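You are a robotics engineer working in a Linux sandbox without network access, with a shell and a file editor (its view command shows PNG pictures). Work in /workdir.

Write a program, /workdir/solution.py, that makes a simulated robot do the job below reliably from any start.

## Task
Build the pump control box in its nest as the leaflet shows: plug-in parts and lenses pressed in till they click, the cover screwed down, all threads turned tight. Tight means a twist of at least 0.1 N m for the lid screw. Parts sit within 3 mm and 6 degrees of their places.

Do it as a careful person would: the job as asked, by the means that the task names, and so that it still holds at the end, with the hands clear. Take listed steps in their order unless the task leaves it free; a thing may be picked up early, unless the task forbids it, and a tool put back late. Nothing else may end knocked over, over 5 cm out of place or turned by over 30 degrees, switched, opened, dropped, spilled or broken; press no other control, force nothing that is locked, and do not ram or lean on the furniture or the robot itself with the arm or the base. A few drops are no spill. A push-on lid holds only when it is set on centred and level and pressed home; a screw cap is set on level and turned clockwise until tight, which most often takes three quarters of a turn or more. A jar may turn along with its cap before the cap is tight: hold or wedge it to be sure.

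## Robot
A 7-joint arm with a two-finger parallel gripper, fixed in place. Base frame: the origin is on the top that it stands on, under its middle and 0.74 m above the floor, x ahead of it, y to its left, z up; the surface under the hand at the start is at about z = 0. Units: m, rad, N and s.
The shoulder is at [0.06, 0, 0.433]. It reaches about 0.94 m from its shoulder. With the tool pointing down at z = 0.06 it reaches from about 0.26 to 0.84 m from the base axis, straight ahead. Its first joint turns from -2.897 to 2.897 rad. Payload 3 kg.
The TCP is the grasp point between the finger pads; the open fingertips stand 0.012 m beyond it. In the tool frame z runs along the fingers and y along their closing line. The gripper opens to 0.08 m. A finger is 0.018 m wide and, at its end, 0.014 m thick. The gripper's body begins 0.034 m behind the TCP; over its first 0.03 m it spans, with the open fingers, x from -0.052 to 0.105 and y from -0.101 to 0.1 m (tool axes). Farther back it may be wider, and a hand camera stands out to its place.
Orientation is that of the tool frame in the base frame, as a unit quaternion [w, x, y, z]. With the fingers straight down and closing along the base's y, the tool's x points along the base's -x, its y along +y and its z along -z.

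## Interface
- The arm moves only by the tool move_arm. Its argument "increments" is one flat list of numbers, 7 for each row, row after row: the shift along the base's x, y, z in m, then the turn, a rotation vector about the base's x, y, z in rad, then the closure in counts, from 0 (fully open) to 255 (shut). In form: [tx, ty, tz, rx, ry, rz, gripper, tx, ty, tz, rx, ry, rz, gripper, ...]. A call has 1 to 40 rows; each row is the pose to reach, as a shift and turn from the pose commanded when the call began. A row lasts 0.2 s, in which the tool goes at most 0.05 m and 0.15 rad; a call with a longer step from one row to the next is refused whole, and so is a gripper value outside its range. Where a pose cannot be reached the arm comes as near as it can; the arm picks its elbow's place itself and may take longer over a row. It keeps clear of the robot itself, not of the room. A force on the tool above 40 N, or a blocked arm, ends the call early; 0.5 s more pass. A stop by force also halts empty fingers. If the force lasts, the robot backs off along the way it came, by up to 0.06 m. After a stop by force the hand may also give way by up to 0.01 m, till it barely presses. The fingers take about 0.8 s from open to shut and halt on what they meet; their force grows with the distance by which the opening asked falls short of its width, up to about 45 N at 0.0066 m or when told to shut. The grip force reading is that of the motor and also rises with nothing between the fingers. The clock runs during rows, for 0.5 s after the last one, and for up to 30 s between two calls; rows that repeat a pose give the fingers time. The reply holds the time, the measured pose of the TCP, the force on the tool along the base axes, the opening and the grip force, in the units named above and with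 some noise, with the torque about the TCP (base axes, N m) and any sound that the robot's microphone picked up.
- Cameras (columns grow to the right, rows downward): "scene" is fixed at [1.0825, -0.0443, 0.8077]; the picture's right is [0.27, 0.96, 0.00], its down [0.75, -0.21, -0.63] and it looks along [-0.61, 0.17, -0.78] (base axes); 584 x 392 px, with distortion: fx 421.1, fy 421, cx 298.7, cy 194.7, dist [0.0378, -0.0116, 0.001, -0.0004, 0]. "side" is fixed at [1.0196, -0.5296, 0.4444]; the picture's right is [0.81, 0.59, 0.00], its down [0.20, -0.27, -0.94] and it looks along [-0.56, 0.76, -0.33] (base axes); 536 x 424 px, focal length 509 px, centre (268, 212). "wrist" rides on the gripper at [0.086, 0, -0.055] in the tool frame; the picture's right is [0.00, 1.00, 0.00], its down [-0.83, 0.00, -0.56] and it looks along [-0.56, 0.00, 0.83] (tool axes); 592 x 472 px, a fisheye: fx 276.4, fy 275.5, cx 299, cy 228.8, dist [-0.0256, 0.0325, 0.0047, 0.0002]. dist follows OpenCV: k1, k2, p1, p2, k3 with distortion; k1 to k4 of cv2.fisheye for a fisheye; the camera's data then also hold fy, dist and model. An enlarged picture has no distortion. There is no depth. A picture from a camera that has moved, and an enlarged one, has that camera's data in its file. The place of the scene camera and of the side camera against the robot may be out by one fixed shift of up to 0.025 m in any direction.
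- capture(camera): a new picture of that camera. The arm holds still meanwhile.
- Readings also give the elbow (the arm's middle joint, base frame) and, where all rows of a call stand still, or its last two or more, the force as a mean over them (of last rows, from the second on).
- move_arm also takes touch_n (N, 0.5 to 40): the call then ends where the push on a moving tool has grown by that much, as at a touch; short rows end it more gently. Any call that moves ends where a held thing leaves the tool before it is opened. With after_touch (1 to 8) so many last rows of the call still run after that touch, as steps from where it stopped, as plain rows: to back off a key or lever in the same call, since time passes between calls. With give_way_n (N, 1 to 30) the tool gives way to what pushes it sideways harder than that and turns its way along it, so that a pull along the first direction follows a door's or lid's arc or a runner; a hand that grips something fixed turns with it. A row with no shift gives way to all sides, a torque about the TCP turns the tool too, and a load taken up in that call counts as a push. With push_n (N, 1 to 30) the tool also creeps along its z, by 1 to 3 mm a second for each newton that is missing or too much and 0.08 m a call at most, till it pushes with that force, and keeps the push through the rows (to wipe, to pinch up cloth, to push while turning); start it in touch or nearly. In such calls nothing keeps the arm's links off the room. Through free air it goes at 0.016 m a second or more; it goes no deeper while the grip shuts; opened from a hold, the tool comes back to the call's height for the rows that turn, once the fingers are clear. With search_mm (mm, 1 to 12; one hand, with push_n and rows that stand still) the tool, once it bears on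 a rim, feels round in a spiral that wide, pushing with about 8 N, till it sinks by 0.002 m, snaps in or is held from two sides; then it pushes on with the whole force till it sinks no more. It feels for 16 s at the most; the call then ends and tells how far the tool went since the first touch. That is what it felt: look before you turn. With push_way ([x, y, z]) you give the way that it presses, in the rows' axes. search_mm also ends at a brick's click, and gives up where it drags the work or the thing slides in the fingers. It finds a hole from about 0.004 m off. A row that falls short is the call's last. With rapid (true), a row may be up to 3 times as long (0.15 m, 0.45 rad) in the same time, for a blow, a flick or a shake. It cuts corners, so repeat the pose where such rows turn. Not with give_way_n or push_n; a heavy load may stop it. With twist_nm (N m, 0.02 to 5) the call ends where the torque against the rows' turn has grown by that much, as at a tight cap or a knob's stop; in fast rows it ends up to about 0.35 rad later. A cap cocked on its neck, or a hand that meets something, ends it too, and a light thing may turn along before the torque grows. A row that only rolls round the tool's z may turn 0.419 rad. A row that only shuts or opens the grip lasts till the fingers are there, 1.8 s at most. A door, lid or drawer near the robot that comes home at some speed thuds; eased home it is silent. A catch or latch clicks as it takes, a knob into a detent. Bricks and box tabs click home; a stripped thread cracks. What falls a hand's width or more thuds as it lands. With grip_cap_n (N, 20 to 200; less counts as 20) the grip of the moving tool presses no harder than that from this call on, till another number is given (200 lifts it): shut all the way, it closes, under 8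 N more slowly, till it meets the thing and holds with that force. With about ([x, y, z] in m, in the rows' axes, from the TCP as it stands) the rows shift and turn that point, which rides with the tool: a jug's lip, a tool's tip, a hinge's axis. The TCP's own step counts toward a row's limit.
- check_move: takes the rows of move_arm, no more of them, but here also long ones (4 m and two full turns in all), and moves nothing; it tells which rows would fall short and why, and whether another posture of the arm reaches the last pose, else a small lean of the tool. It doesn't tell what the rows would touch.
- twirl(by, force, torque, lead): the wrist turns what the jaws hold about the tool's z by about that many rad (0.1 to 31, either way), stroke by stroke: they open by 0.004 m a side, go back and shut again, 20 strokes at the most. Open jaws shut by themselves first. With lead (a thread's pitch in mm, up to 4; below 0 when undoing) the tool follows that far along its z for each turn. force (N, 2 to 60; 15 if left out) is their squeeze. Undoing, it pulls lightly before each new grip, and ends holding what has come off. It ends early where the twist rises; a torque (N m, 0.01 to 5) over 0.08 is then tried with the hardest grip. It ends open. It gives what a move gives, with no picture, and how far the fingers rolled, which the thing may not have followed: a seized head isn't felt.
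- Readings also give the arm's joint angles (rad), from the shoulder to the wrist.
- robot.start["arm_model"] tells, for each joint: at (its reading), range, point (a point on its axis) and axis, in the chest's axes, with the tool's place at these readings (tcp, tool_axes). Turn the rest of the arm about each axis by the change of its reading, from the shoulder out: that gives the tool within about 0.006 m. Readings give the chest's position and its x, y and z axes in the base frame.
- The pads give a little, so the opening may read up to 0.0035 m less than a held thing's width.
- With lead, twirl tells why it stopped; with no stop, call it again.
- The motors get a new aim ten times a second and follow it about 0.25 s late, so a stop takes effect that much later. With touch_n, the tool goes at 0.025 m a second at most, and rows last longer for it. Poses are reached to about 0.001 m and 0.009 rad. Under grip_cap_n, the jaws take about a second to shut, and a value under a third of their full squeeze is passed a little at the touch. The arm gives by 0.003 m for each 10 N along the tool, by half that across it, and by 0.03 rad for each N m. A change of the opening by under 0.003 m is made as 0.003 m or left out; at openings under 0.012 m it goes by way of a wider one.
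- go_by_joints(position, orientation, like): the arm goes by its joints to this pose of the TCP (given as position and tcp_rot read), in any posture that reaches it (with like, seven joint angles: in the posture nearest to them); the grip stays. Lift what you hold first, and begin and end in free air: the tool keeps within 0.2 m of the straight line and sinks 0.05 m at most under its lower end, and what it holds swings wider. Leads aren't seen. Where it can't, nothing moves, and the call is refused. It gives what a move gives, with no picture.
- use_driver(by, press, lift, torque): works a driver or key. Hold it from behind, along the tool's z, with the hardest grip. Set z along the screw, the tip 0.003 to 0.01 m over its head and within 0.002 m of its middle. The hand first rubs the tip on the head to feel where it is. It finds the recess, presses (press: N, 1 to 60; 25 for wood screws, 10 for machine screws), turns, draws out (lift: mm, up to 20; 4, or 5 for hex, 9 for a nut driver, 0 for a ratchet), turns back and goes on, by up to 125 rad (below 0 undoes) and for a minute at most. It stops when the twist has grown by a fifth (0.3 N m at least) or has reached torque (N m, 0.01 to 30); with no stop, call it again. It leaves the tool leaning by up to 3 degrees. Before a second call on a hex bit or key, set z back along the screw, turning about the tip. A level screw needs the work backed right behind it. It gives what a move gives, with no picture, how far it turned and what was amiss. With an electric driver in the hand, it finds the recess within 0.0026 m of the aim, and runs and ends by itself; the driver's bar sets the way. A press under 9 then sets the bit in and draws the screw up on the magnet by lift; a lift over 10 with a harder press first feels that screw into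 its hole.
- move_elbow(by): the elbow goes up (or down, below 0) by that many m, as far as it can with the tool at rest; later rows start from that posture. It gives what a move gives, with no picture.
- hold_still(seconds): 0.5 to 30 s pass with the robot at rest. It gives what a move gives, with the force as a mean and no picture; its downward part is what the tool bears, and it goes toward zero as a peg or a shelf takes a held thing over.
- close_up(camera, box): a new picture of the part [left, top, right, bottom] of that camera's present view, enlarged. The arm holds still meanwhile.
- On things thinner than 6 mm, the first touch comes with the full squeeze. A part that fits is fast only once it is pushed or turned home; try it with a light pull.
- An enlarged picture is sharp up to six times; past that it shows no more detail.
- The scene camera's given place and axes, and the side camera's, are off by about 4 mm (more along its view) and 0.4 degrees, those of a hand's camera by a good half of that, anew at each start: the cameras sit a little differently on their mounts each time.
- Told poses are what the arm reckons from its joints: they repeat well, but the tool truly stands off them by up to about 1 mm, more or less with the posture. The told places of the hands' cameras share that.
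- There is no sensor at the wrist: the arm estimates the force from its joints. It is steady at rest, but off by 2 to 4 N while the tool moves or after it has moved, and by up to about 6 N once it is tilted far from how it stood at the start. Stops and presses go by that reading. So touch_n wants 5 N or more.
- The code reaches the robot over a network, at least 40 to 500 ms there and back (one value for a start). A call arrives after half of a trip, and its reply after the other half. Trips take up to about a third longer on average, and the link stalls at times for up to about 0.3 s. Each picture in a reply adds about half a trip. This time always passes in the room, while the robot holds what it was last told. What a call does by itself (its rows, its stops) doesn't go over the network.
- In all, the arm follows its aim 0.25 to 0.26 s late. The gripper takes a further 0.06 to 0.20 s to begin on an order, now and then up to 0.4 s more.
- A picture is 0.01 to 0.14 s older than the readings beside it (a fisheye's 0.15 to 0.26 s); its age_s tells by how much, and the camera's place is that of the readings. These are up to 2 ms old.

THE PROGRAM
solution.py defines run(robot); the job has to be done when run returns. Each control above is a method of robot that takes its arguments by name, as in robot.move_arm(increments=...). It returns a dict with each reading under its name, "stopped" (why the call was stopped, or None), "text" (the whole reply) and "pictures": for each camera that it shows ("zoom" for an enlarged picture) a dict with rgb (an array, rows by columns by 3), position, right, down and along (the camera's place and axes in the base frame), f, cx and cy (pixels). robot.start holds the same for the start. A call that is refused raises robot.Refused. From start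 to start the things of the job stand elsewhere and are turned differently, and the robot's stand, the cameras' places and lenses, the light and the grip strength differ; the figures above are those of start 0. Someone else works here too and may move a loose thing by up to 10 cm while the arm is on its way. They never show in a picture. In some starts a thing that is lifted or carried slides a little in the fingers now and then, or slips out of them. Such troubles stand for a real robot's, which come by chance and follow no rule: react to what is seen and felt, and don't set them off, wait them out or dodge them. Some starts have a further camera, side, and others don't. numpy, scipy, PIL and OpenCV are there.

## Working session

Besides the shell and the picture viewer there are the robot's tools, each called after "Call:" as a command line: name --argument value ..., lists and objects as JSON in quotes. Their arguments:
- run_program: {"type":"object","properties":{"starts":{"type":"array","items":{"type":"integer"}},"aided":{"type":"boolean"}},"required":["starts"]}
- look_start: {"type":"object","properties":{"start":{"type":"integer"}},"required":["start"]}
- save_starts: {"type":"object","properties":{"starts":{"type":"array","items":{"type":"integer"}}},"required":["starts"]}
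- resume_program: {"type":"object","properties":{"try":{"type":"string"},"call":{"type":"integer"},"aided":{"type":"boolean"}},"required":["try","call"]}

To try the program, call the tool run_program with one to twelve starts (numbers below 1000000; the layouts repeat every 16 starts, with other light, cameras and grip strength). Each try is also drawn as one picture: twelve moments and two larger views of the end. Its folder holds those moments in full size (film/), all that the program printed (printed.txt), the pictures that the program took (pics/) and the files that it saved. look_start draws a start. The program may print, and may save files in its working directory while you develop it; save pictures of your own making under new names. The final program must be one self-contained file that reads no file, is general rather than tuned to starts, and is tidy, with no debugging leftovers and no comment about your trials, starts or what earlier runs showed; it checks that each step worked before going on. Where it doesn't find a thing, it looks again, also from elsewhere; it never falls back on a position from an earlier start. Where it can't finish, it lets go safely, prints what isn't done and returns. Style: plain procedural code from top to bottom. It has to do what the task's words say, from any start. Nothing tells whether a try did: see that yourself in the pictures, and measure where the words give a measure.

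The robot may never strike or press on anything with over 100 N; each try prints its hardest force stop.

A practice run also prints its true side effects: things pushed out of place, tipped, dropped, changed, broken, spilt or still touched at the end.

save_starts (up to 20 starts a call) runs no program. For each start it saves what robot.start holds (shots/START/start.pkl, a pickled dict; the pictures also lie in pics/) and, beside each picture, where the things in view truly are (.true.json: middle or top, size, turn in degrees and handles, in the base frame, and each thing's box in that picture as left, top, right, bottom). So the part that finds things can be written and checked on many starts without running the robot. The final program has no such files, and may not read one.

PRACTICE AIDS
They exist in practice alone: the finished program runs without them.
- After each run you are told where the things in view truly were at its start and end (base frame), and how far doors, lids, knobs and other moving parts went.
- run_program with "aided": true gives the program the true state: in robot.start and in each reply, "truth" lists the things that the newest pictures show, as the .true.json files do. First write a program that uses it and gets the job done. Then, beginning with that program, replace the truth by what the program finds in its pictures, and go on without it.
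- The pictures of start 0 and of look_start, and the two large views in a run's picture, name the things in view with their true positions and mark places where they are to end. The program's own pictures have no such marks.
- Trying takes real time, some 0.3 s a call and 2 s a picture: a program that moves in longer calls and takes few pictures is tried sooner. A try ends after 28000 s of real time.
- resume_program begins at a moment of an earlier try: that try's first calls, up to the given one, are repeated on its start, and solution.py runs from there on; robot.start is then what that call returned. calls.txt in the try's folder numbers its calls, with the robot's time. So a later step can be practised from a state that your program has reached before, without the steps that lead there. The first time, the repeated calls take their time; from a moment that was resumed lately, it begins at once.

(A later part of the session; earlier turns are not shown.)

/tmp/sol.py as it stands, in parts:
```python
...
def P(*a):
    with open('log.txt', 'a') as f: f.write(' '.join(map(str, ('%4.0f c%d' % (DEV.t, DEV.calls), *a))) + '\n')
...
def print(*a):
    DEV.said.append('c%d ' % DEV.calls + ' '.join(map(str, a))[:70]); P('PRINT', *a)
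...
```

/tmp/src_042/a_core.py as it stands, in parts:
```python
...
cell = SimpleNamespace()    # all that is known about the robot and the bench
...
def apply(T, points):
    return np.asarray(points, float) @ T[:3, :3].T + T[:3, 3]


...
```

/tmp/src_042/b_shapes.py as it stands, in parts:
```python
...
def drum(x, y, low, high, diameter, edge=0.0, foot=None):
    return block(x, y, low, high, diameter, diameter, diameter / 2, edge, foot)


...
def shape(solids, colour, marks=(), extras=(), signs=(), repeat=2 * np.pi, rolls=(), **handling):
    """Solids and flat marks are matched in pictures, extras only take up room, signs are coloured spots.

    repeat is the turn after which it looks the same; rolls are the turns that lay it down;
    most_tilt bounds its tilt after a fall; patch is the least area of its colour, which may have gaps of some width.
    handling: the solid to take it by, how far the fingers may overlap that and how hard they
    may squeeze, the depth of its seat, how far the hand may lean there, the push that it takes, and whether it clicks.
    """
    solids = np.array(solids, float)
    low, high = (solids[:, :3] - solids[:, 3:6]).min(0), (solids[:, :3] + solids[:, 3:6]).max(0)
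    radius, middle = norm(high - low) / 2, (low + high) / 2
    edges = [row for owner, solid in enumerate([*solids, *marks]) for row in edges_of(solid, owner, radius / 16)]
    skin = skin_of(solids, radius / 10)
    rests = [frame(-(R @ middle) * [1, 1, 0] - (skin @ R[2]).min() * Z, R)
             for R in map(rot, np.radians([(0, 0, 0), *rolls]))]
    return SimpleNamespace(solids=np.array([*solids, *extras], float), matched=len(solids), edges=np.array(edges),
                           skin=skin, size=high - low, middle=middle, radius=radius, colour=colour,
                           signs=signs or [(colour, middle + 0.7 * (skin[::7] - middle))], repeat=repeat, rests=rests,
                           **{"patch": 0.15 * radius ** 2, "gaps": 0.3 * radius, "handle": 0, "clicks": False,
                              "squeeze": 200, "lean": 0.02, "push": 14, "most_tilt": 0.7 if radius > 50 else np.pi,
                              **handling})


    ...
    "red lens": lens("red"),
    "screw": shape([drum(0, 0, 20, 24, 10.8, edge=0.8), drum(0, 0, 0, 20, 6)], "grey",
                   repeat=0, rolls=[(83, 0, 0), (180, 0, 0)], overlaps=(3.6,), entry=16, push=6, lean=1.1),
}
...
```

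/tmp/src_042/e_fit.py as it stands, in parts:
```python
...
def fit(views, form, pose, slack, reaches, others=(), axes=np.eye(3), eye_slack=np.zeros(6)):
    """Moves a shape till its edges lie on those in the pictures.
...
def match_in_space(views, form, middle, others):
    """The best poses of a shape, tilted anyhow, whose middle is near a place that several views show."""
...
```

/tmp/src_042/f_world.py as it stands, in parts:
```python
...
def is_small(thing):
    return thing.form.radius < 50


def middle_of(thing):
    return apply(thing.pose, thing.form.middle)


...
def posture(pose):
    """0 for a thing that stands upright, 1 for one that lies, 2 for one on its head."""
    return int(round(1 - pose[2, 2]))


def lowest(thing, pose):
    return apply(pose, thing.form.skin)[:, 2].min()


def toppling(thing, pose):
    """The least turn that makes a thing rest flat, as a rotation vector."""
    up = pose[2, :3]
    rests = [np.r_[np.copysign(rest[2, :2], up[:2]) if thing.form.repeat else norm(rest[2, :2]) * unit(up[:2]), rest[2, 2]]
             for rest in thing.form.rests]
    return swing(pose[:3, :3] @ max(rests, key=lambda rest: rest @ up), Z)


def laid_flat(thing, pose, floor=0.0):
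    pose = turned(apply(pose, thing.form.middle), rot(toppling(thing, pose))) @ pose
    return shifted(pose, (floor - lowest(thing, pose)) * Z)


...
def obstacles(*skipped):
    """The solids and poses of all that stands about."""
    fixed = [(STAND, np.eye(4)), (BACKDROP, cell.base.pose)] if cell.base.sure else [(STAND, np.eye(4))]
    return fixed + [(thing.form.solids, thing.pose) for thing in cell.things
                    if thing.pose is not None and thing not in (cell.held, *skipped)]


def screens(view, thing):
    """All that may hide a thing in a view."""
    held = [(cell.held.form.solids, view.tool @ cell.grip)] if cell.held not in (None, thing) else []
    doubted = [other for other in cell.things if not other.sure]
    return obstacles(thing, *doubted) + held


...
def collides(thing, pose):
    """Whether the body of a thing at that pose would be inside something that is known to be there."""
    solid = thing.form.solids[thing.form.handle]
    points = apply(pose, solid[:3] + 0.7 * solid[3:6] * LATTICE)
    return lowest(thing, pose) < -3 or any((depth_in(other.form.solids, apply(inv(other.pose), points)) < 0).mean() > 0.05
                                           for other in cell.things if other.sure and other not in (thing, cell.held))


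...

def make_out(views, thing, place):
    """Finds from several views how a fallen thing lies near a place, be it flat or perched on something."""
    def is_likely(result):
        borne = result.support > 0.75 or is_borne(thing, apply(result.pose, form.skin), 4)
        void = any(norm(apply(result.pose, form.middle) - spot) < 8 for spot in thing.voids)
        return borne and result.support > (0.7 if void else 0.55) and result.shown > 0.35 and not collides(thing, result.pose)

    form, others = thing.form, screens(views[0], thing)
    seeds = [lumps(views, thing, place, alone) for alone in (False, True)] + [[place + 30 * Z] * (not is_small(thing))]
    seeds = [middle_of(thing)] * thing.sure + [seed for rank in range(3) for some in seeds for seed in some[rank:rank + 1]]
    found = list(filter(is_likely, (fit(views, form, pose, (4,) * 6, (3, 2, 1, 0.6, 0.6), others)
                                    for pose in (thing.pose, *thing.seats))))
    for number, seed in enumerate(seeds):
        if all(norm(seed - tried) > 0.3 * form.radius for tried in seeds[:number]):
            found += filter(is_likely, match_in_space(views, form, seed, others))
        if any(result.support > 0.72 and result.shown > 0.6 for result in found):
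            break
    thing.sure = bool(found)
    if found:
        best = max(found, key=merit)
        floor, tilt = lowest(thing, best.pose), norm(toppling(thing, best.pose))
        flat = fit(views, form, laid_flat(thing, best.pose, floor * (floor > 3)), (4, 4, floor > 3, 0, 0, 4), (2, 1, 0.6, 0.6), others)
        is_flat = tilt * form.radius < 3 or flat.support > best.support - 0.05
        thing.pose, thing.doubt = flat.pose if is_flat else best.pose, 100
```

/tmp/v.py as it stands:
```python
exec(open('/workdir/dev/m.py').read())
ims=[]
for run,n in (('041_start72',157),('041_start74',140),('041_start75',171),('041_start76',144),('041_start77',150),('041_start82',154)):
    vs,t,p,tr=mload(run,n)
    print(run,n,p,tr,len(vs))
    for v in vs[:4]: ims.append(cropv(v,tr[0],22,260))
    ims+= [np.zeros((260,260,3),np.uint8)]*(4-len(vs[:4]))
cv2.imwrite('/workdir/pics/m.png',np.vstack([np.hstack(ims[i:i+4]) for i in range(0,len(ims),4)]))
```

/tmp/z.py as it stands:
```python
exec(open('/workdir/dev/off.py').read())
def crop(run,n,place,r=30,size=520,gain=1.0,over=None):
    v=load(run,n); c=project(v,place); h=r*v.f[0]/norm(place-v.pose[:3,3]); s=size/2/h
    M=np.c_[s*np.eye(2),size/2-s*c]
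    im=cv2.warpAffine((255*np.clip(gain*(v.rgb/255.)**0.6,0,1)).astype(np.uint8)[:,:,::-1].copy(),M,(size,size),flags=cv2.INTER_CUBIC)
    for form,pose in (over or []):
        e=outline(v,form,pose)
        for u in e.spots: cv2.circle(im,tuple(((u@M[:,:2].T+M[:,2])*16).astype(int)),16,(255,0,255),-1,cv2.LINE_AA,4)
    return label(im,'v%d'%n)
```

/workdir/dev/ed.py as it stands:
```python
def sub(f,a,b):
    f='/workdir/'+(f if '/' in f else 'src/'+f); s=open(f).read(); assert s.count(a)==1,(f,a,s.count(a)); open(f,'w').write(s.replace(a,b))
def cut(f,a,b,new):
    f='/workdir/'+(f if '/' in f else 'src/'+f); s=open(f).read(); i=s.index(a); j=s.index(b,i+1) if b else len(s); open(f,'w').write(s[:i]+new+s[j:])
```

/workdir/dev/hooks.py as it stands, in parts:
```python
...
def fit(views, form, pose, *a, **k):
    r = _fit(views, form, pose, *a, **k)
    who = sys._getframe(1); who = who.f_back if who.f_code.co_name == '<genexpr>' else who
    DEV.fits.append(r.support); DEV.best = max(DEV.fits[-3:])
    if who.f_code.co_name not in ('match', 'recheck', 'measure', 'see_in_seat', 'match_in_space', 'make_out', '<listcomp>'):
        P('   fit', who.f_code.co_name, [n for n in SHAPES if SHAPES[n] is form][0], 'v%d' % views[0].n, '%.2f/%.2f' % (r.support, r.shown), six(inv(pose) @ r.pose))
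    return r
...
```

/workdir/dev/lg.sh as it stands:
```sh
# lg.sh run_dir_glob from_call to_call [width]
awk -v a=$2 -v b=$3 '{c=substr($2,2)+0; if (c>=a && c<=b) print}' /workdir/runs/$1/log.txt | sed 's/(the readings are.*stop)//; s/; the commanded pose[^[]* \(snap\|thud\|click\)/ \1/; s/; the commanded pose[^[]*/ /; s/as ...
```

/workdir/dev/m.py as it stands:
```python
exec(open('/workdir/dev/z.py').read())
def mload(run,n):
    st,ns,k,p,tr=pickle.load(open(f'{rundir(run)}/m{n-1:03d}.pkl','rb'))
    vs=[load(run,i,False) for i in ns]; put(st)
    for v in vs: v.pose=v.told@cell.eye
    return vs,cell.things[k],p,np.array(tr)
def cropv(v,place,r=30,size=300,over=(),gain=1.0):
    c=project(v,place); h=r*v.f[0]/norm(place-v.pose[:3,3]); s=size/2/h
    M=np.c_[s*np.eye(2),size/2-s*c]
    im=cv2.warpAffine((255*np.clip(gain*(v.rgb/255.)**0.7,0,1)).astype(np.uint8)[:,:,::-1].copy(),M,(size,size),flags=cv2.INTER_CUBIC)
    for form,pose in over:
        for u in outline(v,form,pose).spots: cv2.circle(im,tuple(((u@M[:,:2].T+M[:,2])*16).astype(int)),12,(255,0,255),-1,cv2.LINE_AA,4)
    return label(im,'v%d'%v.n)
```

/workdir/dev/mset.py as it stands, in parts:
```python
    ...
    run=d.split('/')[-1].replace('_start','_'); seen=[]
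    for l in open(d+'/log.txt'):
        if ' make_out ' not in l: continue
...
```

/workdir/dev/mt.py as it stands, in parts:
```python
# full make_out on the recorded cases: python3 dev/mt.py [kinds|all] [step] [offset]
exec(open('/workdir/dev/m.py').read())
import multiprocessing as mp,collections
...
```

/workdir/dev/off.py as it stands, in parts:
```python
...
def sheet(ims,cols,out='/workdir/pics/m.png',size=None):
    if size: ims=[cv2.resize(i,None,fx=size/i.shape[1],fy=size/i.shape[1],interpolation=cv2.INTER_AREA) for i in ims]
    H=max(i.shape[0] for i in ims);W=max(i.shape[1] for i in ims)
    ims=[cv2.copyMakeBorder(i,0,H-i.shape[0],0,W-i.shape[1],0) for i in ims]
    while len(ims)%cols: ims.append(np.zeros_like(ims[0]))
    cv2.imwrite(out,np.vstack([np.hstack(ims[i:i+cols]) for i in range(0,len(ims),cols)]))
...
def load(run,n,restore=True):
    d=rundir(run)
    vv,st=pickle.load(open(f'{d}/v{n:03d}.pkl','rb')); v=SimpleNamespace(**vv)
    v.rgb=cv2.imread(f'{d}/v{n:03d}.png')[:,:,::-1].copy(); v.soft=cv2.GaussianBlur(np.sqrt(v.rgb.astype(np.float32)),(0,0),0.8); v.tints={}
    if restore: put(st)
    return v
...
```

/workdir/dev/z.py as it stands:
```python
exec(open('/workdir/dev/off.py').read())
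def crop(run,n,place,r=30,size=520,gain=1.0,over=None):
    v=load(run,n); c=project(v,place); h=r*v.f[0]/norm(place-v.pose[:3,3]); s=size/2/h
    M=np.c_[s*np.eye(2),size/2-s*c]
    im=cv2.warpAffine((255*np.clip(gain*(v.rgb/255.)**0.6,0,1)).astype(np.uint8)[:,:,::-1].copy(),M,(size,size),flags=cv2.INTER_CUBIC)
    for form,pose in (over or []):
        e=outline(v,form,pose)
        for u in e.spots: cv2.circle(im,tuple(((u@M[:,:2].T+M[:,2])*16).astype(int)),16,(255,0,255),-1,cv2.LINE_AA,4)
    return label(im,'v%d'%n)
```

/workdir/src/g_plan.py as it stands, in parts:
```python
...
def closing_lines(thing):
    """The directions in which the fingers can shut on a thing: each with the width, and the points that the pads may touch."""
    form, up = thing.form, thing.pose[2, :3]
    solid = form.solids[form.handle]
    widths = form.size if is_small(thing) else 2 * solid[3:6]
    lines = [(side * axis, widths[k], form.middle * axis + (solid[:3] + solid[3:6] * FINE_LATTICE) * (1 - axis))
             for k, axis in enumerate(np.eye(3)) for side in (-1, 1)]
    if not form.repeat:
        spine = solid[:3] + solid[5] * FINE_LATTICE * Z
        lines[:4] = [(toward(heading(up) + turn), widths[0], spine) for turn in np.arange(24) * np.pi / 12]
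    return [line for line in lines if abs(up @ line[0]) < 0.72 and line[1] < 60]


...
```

View /workdir/pics/m.png

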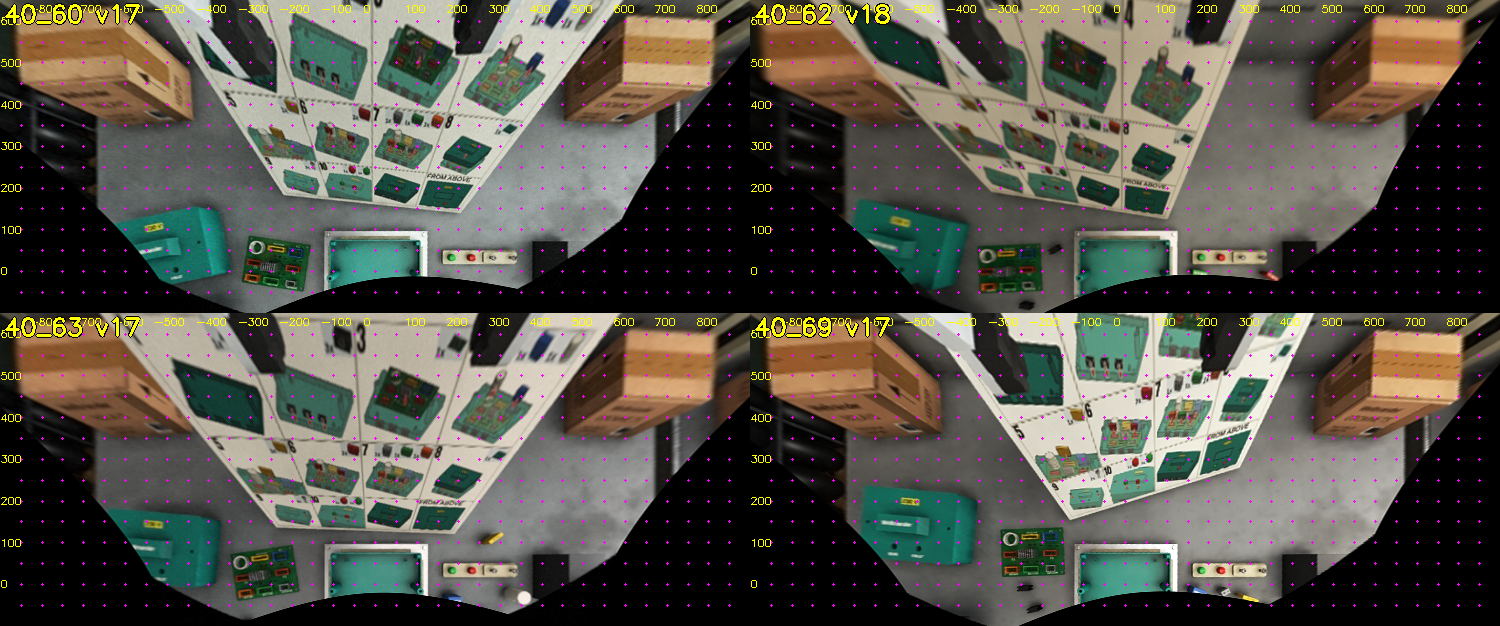

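```bash
cd /workdir; sed -i "s/041_start/41_/g" /tmp/v.py; python3 /tmp/v.py
```

```text
41_72 157 [431.62 -80.63   0.  ] [[424. -86.  78.]] 4
41_74 140 [305.01 297.47   0.  ] [[305. 287.   4.]] 4
41_75 171 [534.12 265.32   0.  ] [[367. 261.  72.]] 4
41_76 144 [365.56 265.78   0.  ] [[320. 235.   8.]] 4
41_77 150 [396.68 268.78   0.  ] [[385. 309.  86.]] 4
41_82 154 [540.69 318.38   0.  ] [[612. 346.   4.]] 4
```

View /workdir/pics/m.png

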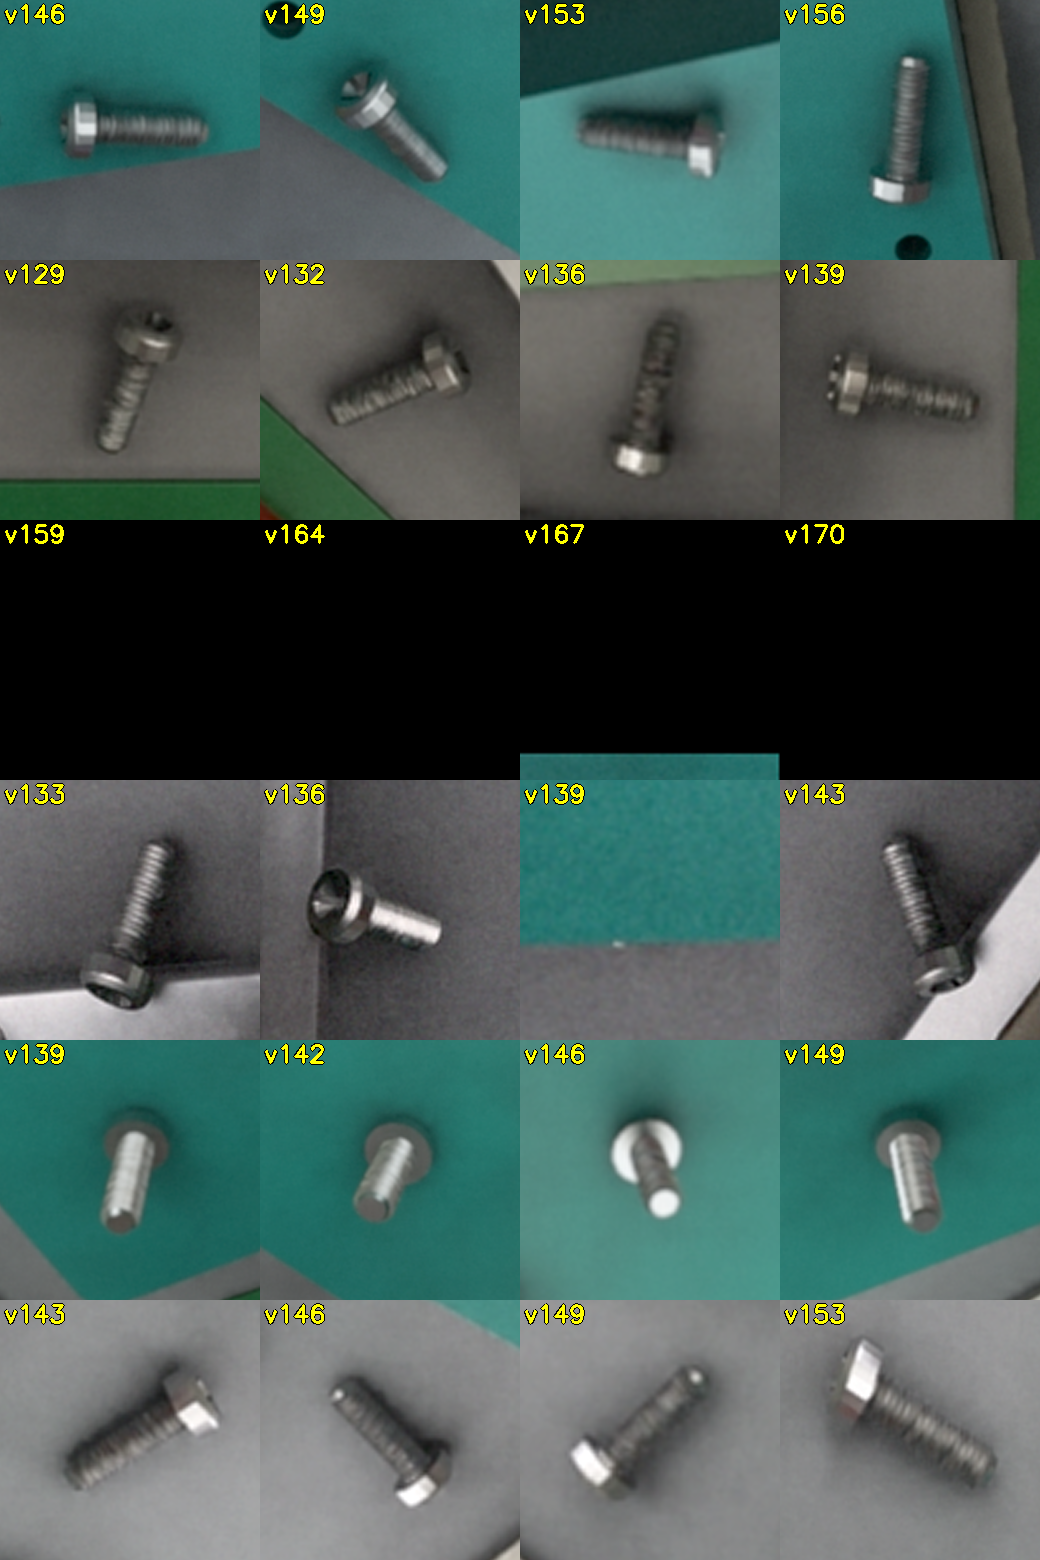

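```bash
cd /workdir; cat > /tmp/sc.py <<'EOF'
exec(open('/workdir/dev/m.py').read())
import re, multiprocessing as mp
cv2.setNumThreads(1)
cases=[]
for d in sorted(glob.glob('/workdir/runs/041_*')):
    seen=[]
    for l in open(d+'/log.txt'):
        if 'make_out screw' in l:
            n=int(re.search(r' c(\d+) ',l)[1]); run='41_'+d[-2:]
            tr=eval(l[l.index('true')+5:l.rindex('(')])
            p=np.array(re.search(r'at \[([^\]]*)\]',l)[1].split(),float)
            if tr and norm(p[:2]-tr[0][:2])<110 and not any(norm(np.array(tr[0])-s)<1.5 for s in seen):
                seen.append(np.array(tr[0])); cases.append((run,n))
def one(c):
    vs,t,p,tr=mload(*c); others=screens(vs[0],t)
    r=max(match_in_space(vs,t.form,tr[0],others),key=merit)
    print(c,tr[0],middle_of(SimpleNamespace(pose=r.pose,form=t.form))-tr[0],'up',r.pose[2,2].round(2),'%.2f/%.2f'%(r.support,r.shown),flush=True)
    return c,tr[0],r.pose,r.support
with mp.Pool(2) as P: out=P.map(one,cases)
pickle.dump(out,open('/workdir/dev/screws.pkl','wb'))
EOF
nproc; time python3 /tmp/sc.py
```

```text
2
('41_72', 116) [440. -74.  78.] [-0.28 -0.41 -0.01] up 0.2 0.61/0.98
('41_72', 191) [418. -93.  78.] [-0.48 -0.47  1.62] up 0.15 0.53/1.00
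('41_72', 136) [431. -80.  78.] [ 0.67 -0.7   0.03] up 0.24 0.58/0.97
('41_73', 143) [536. 273.  78.] [ 0.54 -0.15 -0.51] up 0.15 0.63/0.97
('41_72', 157) [424. -86.  78.] [-0.2  -1.09 -0.04] up 0.23 0.52/0.97
('41_73', 165) [536. 285.  78.] [-0.78 -0.21 -0.42] up 0.25 0.65/0.93
('41_73', 187) [540. 294.  78.] [ 0.29 -0.5   0.18] up 0.19 0.65/0.98
('41_74', 119) [305. 276.   4.] [0.41 1.41 1.63] up 0.13 0.55/0.93
('41_73', 215) [518.  69.   4.] [-0.89  1.56  0.62] up 0.17 0.63/1.00
('41_74', 140) [305. 287.   4.] [ 0.18  0.46 -5.89] up -0.35 0.55/1.00
('41_73', 260) [536. 265.  70.] [-4.41 -3.14  0.9 ] up 0.85 0.61/0.66
('41_75', 122) [359. 275.  78.] [ 0.34 -0.28  0.11] up 0.24 0.56/0.97
('41_75', 184) [367. 261.  72.] [-1.62  2.25  0.56] up 0.96 0.53/0.63
('41_79', 120) [ 494. -113.   94.] [0.36 0.13 0.47] up 0.21 0.65/0.97
('41_76', 144) [320. 235.   8.] [1.68 1.27 0.03] up 0.59 0.56/0.77
('41_79', 141) [ 488. -107.   94.] [ 0.42 -0.14  0.8 ] up 0.23 0.58/0.98
('41_77', 150) [385. 309.  86.] [-0.33  0.05 -0.05] up -1.0 0.61/0.94
('41_81', 119) [461. -51.  78.] [-1.32  0.16  0.33] up 0.18 0.60/0.98
('41_81', 139) [451. -55.  78.] [-0.95 -0.61  0.18] up 0.19 0.54/0.98
('41_82', 115) [697. 352.   4.] [ 0.69 -0.61 -3.  ] up 0.14 0.62/1.00
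('41_82', 154) [612. 346.   4.] [-0.76 -0.69  1.07] up 0.05 0.52/1.00
real	1m8.917s
user	1m59.901s
sys	0m0.445s
```

```bash
cd /workdir; cat > /tmp/sc2.py <<'EOF'
exec(open('/workdir/dev/m.py').read())
import multiprocessing as mp
cv2.setNumThreads(1)
C=[c for c in pickle.load(open('/workdir/dev/screws.pkl','rb')) if c[0] in [('41_72',116),('41_72',136),('41_73',143),('41_73',187),('41_73',215),('41_75',122),('41_79',120),('41_77',150),('41_81',119),('41_82',154),('41_74',119),('41_72',157)]]
D=[]
for c,tr,pose,s in C:
    vs,t,p,_=mload(*c); D.append(dict(vs=vs,eye=cell.eye,grey=cell.grey,pose=pose,others=[]))
def build(D_,h0,L,e,f,d,tip):
    return shape([drum(0,0,h0,L,D_,edge=e,foot=f),drum(0,0,0,h0,d,foot=tip)],'grey',repeat=0,rolls=[(83,0,0),(180,0,0)])
def val(p,upd=False):
    f=build(**p); o=[]
    for c in D:
        cell.eye,cell.grey=c['eye'],c['grey']; r=fit(c['vs'],f,c['pose'],(4,)*6,(1.0,0.6,0.5)); o.append(r.support)
        if upd: c['pose']=r.pose
    if upd: print(np.round(o,2), [round(c['pose'][2,2],2) for c in D])
    return np.mean(o)
p=dict(D_=10.8,h0=20,L=24,e=0.8,f=0.8,d=6,tip=0.0)
steps=dict(d=0.3,tip=0.6,D_=0.3,h0=0.5,L=0.5,e=0.6,f=0.4)
best=val(p,True); print(best)
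for k in range(3):
    for n,h in steps.items():
        h=h/1.5**k
        for it in range(5):
            a,b=val({**p,n:p[n]-h}) if p[n]-h>=0 else 0,val({**p,n:p[n]+h})
            if max(a,b)<=best: break
            p[n]+=h if b>a else -h; best=max(a,b)
    best=val(p,True); print(round(best,4),{n:round(v,2) for n,v in p.items()},flush=True)
f=build(**p); ims=[]
for c in D[::2]:
    for v in c['vs']: ims.append(cropv(v,apply(c['pose'],f.middle),17,260,[(f,c['pose'])]))
sheet(ims,4)
EOF
time python3 /tmp/sc2.py
```

```text
[0.6  0.58 0.52 0.61 0.65 0.63 0.52 0.55 0.63 0.64 0.6  0.52] [np.float64(0.2), np.float64(0.23), np.float64(0.23), np.float64(0.16), np.float64(0.19), np.float64(0.17), np.float64(0.15), np.float64(0.24), np.float64(-1.0), np.float64(0.2), np.float64(0.19), np.float64(0.05)]
0.5873304047584239
[0.68 0.59 0.56 0.67 0.68 0.67 0.53 0.56 0.62 0.68 0.6  0.53] [np.float64(0.14), np.float64(0.18), np.float64(0.19), np.float64(0.15), np.float64(0.16), np.float64(0.17), np.float64(0.17), np.float64(0.2), np.float64(-1.0), np.float64(0.19), np.float64(0.17), np.float64(0.1)]
0.6149 {'D_': 10.8, 'h0': 20, 'L': 24, 'e': 2.6, 'f': 0.4, 'd': 5.7, 'tip': 1.8}
[0.7  0.68 0.6  0.65 0.76 0.64 0.51 0.57 0.6  0.71 0.6  0.5 ] [np.float64(0.11), np.float64(0.16), np.float64(0.14), np.float64(0.13), np.float64(0.14), np.float64(0.16), np.float64(0.14), np.float64(0.17), np.float64(-1.0), np.float64(0.15), np.float64(0.14), np.float64(0.09)]
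0.6268 {'D_': 10.8, 'h0': 19.67, 'L': 24, 'e': 2.6, 'f': 0.4, 'd': 5.5, 'tip': 1.8}
[0.71 0.68 0.61 0.65 0.76 0.64 0.51 0.56 0.61 0.71 0.61 0.48] [np.float64(0.12), np.float64(0.16), np.float64(0.15), np.float64(0.14), np.float64(0.15), np.float64(0.16), np.float64(0.15), np.float64(0.17), np.float64(-1.0), np.float64(0.14), np.float64(0.14), np.float64(0.09)]
0.627 {'D_': 10.67, 'h0': 19.67, 'L': 24, 'e': 2.6, 'f': 0.4, 'd': 5.5, 'tip': 1.8}
real	0m13.674s
user	0m13.590s
sys	0m0.272s
```

View /workdir/pics/m.png

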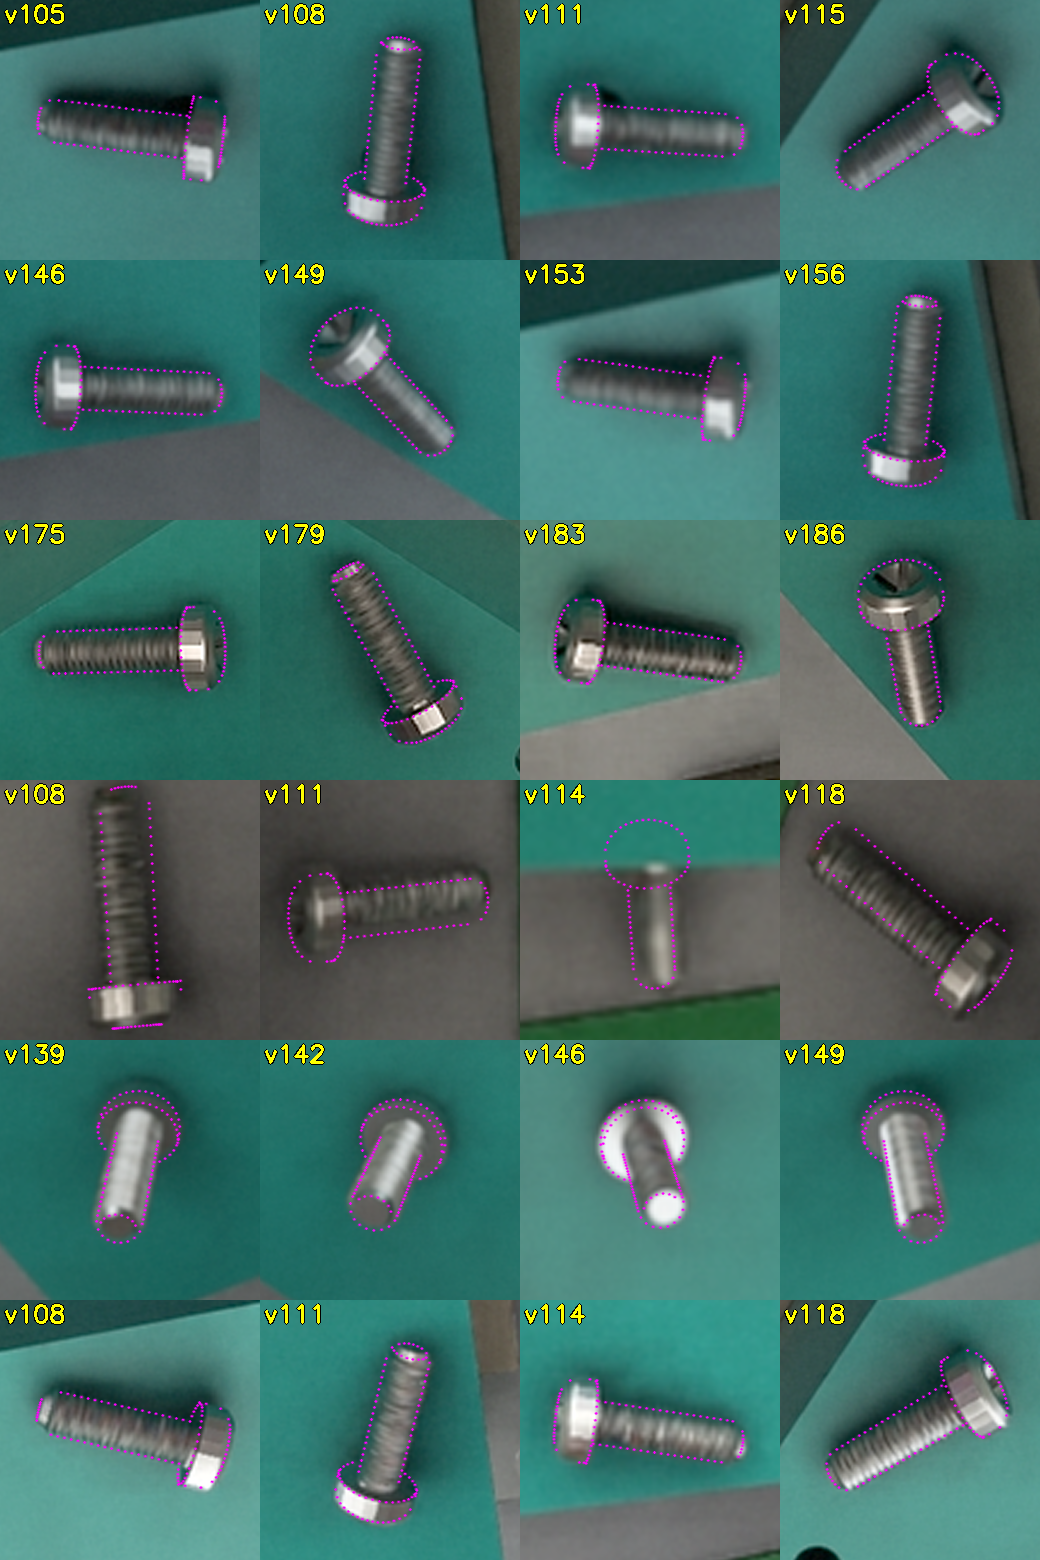

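```bash
cd /workdir; cat > /tmp/e4.py <<'EOF'
exec(open('/workdir/dev/ed.py').read())
sub('b_shapes.py', '''    "screw": shape([drum(0, 0, 20, 24, 10.8, edge=0.8), drum(0, 0, 0, 20, 6)], "grey",
                   repeat=0, rolls=[(83, 0, 0), (180, 0, 0)], overlaps=(3.6,), entry=16, push=6, lean=1.1),''',
'''    "screw": shape([drum(0, 0, 19.8, 24, 10.8, edge=2.6, foot=0.4), drum(0, 0, 0, 19.8, 5.5, foot=1.8)], "grey",
                   repeat=0, rolls=[(81.5, 0, 0), (180, 0, 0)], overlaps=(3.6,), entry=16, push=6, lean=1.1, likeness=0.45),''')
sub('b_shapes.py', '''"most_tilt": 0.7 if radius > 50 else np.pi,
                              **handling})''', '''"most_tilt": 0.7 if radius > 50 else np.pi,
                              "likeness": 0.55, **handling})''')
sub('b_shapes.py', '''    most_tilt bounds its tilt after a fall; patch is the least area of its colour, which may have gaps of some width.
''', '''    most_tilt bounds its tilt after a fall, and likeness is how well its outline must match then;
    patch is the least area of its colour, which may have gaps of some width.
''')
sub('f_world.py', 'result.support > (0.7 if void else 0.55) and', 'result.support > (0.7 if void else form.likeness) and')
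cut('f_world.py', '''        best = max(found, key=merit)
''', None, '''        thing.pose, thing.doubt = at_rest(views, thing, max(found, key=merit)), 100
''')
sub('f_world.py', '''def make_out(views, thing, place):''', '''def at_rest(views, thing, best):
    """The pose of a fallen thing: flat on a known floor, or flat at some height, unless the pictures speak against that."""
    def flat_on(floor, slack):
        return fit(views, form, laid_flat(thing, best.pose, floor), (4, 4, slack, 0, 0, 4), (2, 1, 0.6, 0.6), screens(views[0], thing))

    form, low = thing.form, lowest(thing, best.pose)
    floors = [0.0, *(T[2, 3] + solid[2] + solid[5] for solids, T in obstacles(thing) for solid in solids
                     if T[2, 2] > 0.99 and (abs(apply(inv(T) @ best.pose, form.middle) - solid[:3]) < solid[3:6])[:2].all())]
    floor = min(floors, key=lambda floor: abs(floor - low))
    flat, borne = flat_on(low, 1), flat_on(floor, 0)
    if low < 3 or (abs(floor - low) < 5 and borne.support > flat.support - 0.07):
        flat = borne
    return flat.pose if norm(toppling(thing, best.pose)) * form.radius < 3 or flat.support > best.support - 0.05 else best.pose


def make_out(views, thing, place):''')
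sub('g_plan.py', '''    solid = form.solids[form.handle]
    widths = form.size if is_small(thing) else 2 * solid[3:6]
''', '''    is_screw = thing.kind == "screw"
    solid = form.solids[1 if is_screw and posture(thing.pose) == 2 else form.handle]
    widths = form.size if is_small(thing) and not is_screw else 2 * solid[3:6]
''')
sub('g_plan.py', '''        lines[:4] = [(toward''', '''        lines[:6 if is_screw else 4] = [(toward''')
sub('g_plan.py', '''    """The directions in which the fingers can shut on a thing: each with the width, and the points that the pads may touch."""
''', '''    """The directions in which the fingers can shut on a thing: each with the width, and the points that the pads may touch.

    A screw is only taken crosswise: by its head, or by its shank when it stands on its head.
    """
''')
EOF
python3 /tmp/e4.py; cat > /tmp/sc3.py <<'EOF'
exec(open('/workdir/dev/m.py').read())
import re, multiprocessing as mp
cv2.setNumThreads(1)
cases=[]
for d in sorted(glob.glob('/workdir/runs/041_*')):
    seen=[]; far=0
    for l in open(d+'/log.txt'):
        if 'make_out screw' in l:
            n=int(re.search(r' c(\d+) ',l)[1]); run='41_'+d[-2:]
            tr=eval(l[l.index('true')+5:l.rindex('(')])
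            p=np.array(re.search(r'at \[([^\]]*)\]',l)[1].split(),float)
            if tr and norm(p[:2]-tr[0][:2])<110:
                if not any(norm(np.array(tr[0])-s)<1.5 for s in seen): seen.append(np.array(tr[0])); cases.append((run,n,1))
            elif far<3: far+=1; cases.append((run,n,0))
def one(c):
    vs,t,p,tr=mload(*c[:2]); t0=time.process_time(); make_out(vs,t,p); s='NONE'
    if t.sure:
        r=fit(vs,t.form,t.pose,(0.01,)*6,(0.6,),screens(vs[0],t))
        s='%s P%d tilt %.0f %.2f/%.2f err %s'%(middle_of(t).round(),posture(t.pose),np.degrees(norm(toppling(t,t.pose))),r.support,r.shown,(middle_of(t)-tr[0]).round(1))
    print(c,tr[0],s,'%.0fs'%(time.process_time()-t0),flush=True)
with mp.Pool(2) as P: P.map(one,sorted(cases,key=lambda c:-c[2]),1)
EOF
(time python3 /tmp/sc3.py) > /tmp/sc3.txt 2>&1 &
sleep 570; cat /tmp/sc3.txt
```

```text
('41_72', 136, 1) [431. -80.  78.] [432. -81.  79.] P1 tilt 0 0.66/1.00 err [ 0.7 -0.7  1.4] 24s
('41_72', 116, 1) [440. -74.  78.] [440. -74.  79.] P1 tilt 0 0.67/1.00 err [-0.2 -0.4  0.6] 35s
('41_72', 157, 1) [424. -86.  78.] [424. -87.  79.] P1 tilt 0 0.57/1.00 err [-0.2 -1.   0.6] 25s
('41_72', 191, 1) [418. -93.  78.] [418. -94.  79.] P1 tilt 0 0.51/1.00 err [ 0.5 -0.7  0.6] 36s
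('41_73', 143, 1) [536. 273.  78.] [536. 273.  79.] P1 tilt 0 0.70/1.00 err [-0.  -0.4  0.7] 39s
('41_73', 187, 1) [540. 294.  78.] [540. 293.  79.] P1 tilt 0 0.72/1.00 err [ 0.1 -0.6  0.7] 9s
('41_73', 165, 1) [536. 285.  78.] [535. 285.  79.] P1 tilt 0 0.66/1.00 err [-0.7 -0.2  0.7] 43s
('41_73', 215, 1) [518.  69.   4.] [518.  69.   4.] P1 tilt 0 0.63/1.00 err [-0.4 -0.2  0.4] 35s
('41_73', 260, 1) [536. 265.  70.] NONE 29s
('41_74', 119, 1) [305. 276.   4.] [306. 277.   4.] P1 tilt 0 0.53/0.93 err [0.7 1.4 0.4] 43s
('41_74', 140, 1) [305. 287.   4.] [222. 273.  32.] P1 tilt 0 0.57/1.00 err [-82.7 -14.3  28.5] 47s
('41_75', 122, 1) [359. 275.  78.] [359. 274.  79.] P1 tilt 0 0.58/1.00 err [-0.2 -0.6  0.9] 42s
('41_75', 184, 1) [367. 261.  72.] [367. 257.  93.] P2 tilt 18 0.56/0.79 err [ 0.1 -3.5 20.9] 34s
('41_76', 144, 1) [320. 235.   8.] [322. 236.   8.] P0 tilt 27 0.69/1.00 err [2.1 1.  0.4] 32s
('41_77', 150, 1) [385. 309.  86.] [385. 309.  88.] P2 tilt 0 0.60/1.00 err [-0.4  0.2  2.2] 26s
('41_79', 120, 1) [ 494. -113.   94.] [ 494. -113.   95.] P1 tilt 0 0.63/1.00 err [ 0.4 -0.2  0.7] 27s
('41_79', 141, 1) [ 488. -107.   94.] [ 489. -107.   95.] P1 tilt 0 0.66/1.00 err [0.6 0.  0.7] 37s
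('41_81', 119, 1) [461. -51.  78.] [460. -51.  79.] P1 tilt 0 0.56/1.00 err [-1.1  0.2  0.7] 37s
('41_81', 139, 1) [451. -55.  78.] [450. -56.  79.] P1 tilt 0 0.61/1.00 err [-0.8 -0.5  0.7] 39s
('41_82', 115, 1) [697. 352.   4.] [697. 351.   4.] P1 tilt 0 0.56/1.00 err [-0.  -1.3  0.5] 47s
('41_82', 154, 1) [612. 346.   4.] [612. 346.   4.] P1 tilt 0 0.48/1.00 err [-0.4 -0.1  0.4] 40s
('41_72', 235, 0) [418. -93.  78.] NONE 0s
('41_72', 249, 0) [418. -93.  78.] NONE 19s
('41_72', 231, 0) [418. -93.  78.] [353.   2.   6.] P1 tilt 0 0.42/0.98 err [-65.2  95.5 -71.6] 35s
('41_73', 303, 0) [536. 265.  70.] NONE 13s
('41_73', 319, 0) [536. 265.  70.] NONE 25s
('41_73', 334, 0) [536. 265.  70.] NONE 29s
('41_74', 167, 0) [305. 287.   4.] NONE 28s
('41_74', 180, 0) [305. 287.   4.] NONE 23s
('41_74', 195, 0) [305. 287.   4.] NONE 24s
('41_75', 171, 0) [367. 261.  72.] [621. 263.   4.] P1 tilt 0 0.45/0.94 err [253.9   1.7 -67.5] 37s
('41_75', 212, 0) [367. 261.  72.] NONE 23s
('41_75', 199, 0) [367. 261.  72.] [632. 267.   4.] P1 tilt 0 0.45/0.79 err [264.7   6.2 -67.6] 41s
('41_76', 184, 0) [320. 235.   8.] NONE 27s
('41_76', 157, 0) [320. 235.   8.] NONE 35s
```

```bash
cd /workdir; sleep 100; tail -n +36 /tmp/sc3.txt; sh dev/lg.sh 041_start73 215 262 170;  sh dev/lg.sh 041_start75 122 175 170; cat > /tmp/v.py <<'EOF'
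exec(open('/workdir/dev/m.py').read())
ims=[]
for run,n in (('41_73',260),('41_75',184),('41_76',144)):
    vs,t,p,tr=mload(run,n); others=screens(vs[0],t)
    rs=[fit(vs, t.form, pose, (4,) * 6, (3, 2, 1, 0.6, 0.6), others) for pose in (t.pose,*t.seats)]+match_in_space(vs,t.form,tr[0],others)
    for r in rs: print(run,apply(r.pose,t.form.middle)-tr[0],r.pose[2,2].round(2),'%.2f/%.2f'%(r.support,r.shown),collides(t,r.pose))
    r=max(rs,key=merit)
    for v in vs[:4]: ims.append(cropv(v,tr[0]+5*Z,22,300,[(t.form,r.pose)]))
sheet(ims,4)
EOF
python3 /tmp/v.py
```

```text
('41_76', 197, 0) [320. 235.   8.] [368. 177.  16.] P1 tilt 0 0.49/0.85 err [ 47.7 -57.5   8. ] 34s
('41_79', 190, 0) [ 567. -191.   70.] [422. -16.   4.] P1 tilt 0 0.57/0.95 err [-145.1  174.7  -65.5] 40s
('41_79', 211, 0) [ 567. -191.   70.] [339.  73.  32.] P1 tilt 0 0.43/0.88 err [-228.4  264.1  -37.5] 41s
('41_79', 224, 0) [ 567. -191.   70.] [284. -82.  22.] P1 tilt 0 0.58/0.70 err [-282.6  108.5  -48.1] 45s
('41_81', 182, 0) [451. -55.  78.] NONE 27s
('41_81', 194, 0) [451. -55.  78.] NONE 19s
('41_81', 208, 0) [451. -55.  78.] NONE 32s
c215 scan v214 screw[506 67 3 99] P1 (0.8s)
c215 make_out screw [204, 207, 211, 214] at [519. 69. 0.] [517.3 68.9 4.4] P1 tilt 0 0.64/1.00 true [[518.0, 69.0, 4.0]] (36s)
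c215 grip screw at [505.6 66.9 3. -42.9] yaw 10 pitch 28 side 0 w 11 d 6 open 23 final True short 8 P1>0 (2.2s)
c218 grip screw at [505.6 66.9 3. -42.9] yaw 10 pitch 28 side 0 w 11 d 6 open 23 final True short 8 P1>0 (2.3s)
c222 take gap 9.4 (4.7s)
c226 check_grip v225 kept 0.62 slid 0.71 [0.2 0.1 0.2] [0. 0. 0.]
c226 fit line_up cover v225 0.67/0.55 [-0.2 -0.3 0. 0. 0. -0.3]
c228 feel_in True proud 8.4 
c232 see_in_seat v231 0.81 [ 0.1 -0.6 -0.1 0. -0. -0. ] 
c232 ==== screw real 1277
c232 grip screw at [761.4 297.7 4. -0.3] yaw -150 pitch 0 side 0 w 11 d 4 open 23 P0>0 
c236 grip screw at [759.8 299.8 4. -0.5] yaw -151 pitch 0 side 0 w 11 d 4 open 23 P0>0 
c240 take gap 9.5 
c241 DROP screw travel [599. 284. 93.]
c244 PRINT screw: dropped
c249 scan v248 (3.5s)
c254 scan v253 (3.3s)
c260 make_out screw [248, 253, 256, 259] at [555. 280. 0.] NONE true [[536.0, 265.0, 70.0]] (33s)
c122 scan v121 LOST sensor plug; MOVED screw[257 271 5 1] P1 (1.2s)
c122 make_out screw [111, 114, 117, 121] at [364. 264. 0.] [359.7 274.5 76.8] P1 tilt 0 0.46/0.88 true [[359.0, 275.0, 78.0]] (51s)
c122 grip screw at [364.7 263.7 75.3 23.1] yaw 99 pitch 43 side -15 w 11 d 6 open 18 final True short 4 P1>0 (1.9s)
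c126 grip screw at [364.7 263.7 75.3 23.1] yaw 99 pitch 43 side -15 w 11 d 6 open 18 final True short 4 P1>0 (1.9s)
c130 take gap 9.6 (4.8s)
c134 check_grip v133 kept 0.53 slid 0.58 [-0.5 0.3 -0.6] [ 0. 0. -0.]
c134 fit line_up cover v133 0.73/0.27 [-1.2 1.7 0. 0. 0. -0.5]
c136 >> row 4: TOUCH [369.8 259.5 102.1] gap 9.6 [-2.2 1.5 1.2]
c137 >> row 9: it sank and bears again, or is held from two sides [370.7 256.7 89.7] gap 9.6 [-1.1 1.9 3.4]
c137 press 9 [370.7 256.7 89.7] F [-1.1 1.9 3.4] 
c137 feel_in True proud 3.1 
c141 see_in_seat v140 0.58 [-1.2 0. 1.6 -0. -0.1 0. ] 
c141 ==== screw real 548
c141 grip screw at [762.3 299.5 4. 0.1] yaw -150 pitch 0 side 0 w 11 d 4 open 23 P0>0 
c144 grip screw at [759.6 299.4 4. -0.4] yaw -150 pitch 0 side 0 w 11 d 4 open 23 P0>0 
c148 take gap 9.6 (2.6s)
c149 DROP screw seat [534. 265. 125.]
c155 PRINT screw: it has left the fingers
c165 scan v164 (3.0s)
c171 scan v170 (3.8s)
c171 make_out screw [159, 164, 167, 170] at [534. 265. 0.] NONE true [[367.0, 261.0, 72.0]] (37s)
41_73 [17.38 14.12 21.05] 0.99 0.10/1.00 False
41_73 [-172.55   -0.06    0.3 ] 1.0 0.00/0.00 False
41_73 [-3.17  2.12  1.61] 0.89 0.67/0.66 True
41_73 [2.46 1.73 1.66] 0.91 0.68/0.60 True
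41_73 [1.82 2.04 1.55] 0.92 0.71/0.59 False
41_73 [1.38 2.22 1.52] 0.93 0.70/0.60 False
41_73 [1.94 2.03 1.57] 0.92 0.70/0.59 False
41_75 [170.33   4.86  51.32] 1.0 0.07/0.68 False
41_75 [166.05   4.72   0.47] 1.0 0.06/0.55 False
41_75 [1.91 0.43 1.73] 0.95 0.60/0.56 False
41_75 [1.92 0.83 1.85] 0.95 0.59/0.57 False
41_75 [ 1.86 -0.09  1.62] 0.96 0.59/0.56 False
41_75 [1.91 0.81 1.85] 0.95 0.59/0.57 False
41_75 [-1.65  0.81  1.14] 0.98 0.61/0.64 False
41_76 [ 45.25  30.09 116.15] 1.0 0.12/1.00 False
41_76 [46.82 31.65 63.5 ] 0.99 0.08/0.70 False
41_76 [217.19  30.59  62.2 ] 1.0 0.00/0.00 False
41_76 [ 2.45 -0.04 -1.82] 0.71 0.55/1.00 True
41_76 [2.4  2.37 1.88] 0.49 0.52/0.77 False
41_76 [2.1  1.04 0.42] 0.59 0.69/1.00 False
41_76 [2.11 1.04 0.4 ] 0.59 0.68/1.00 False
41_76 [2.11 1.04 0.42] 0.59 0.68/1.00 False
```

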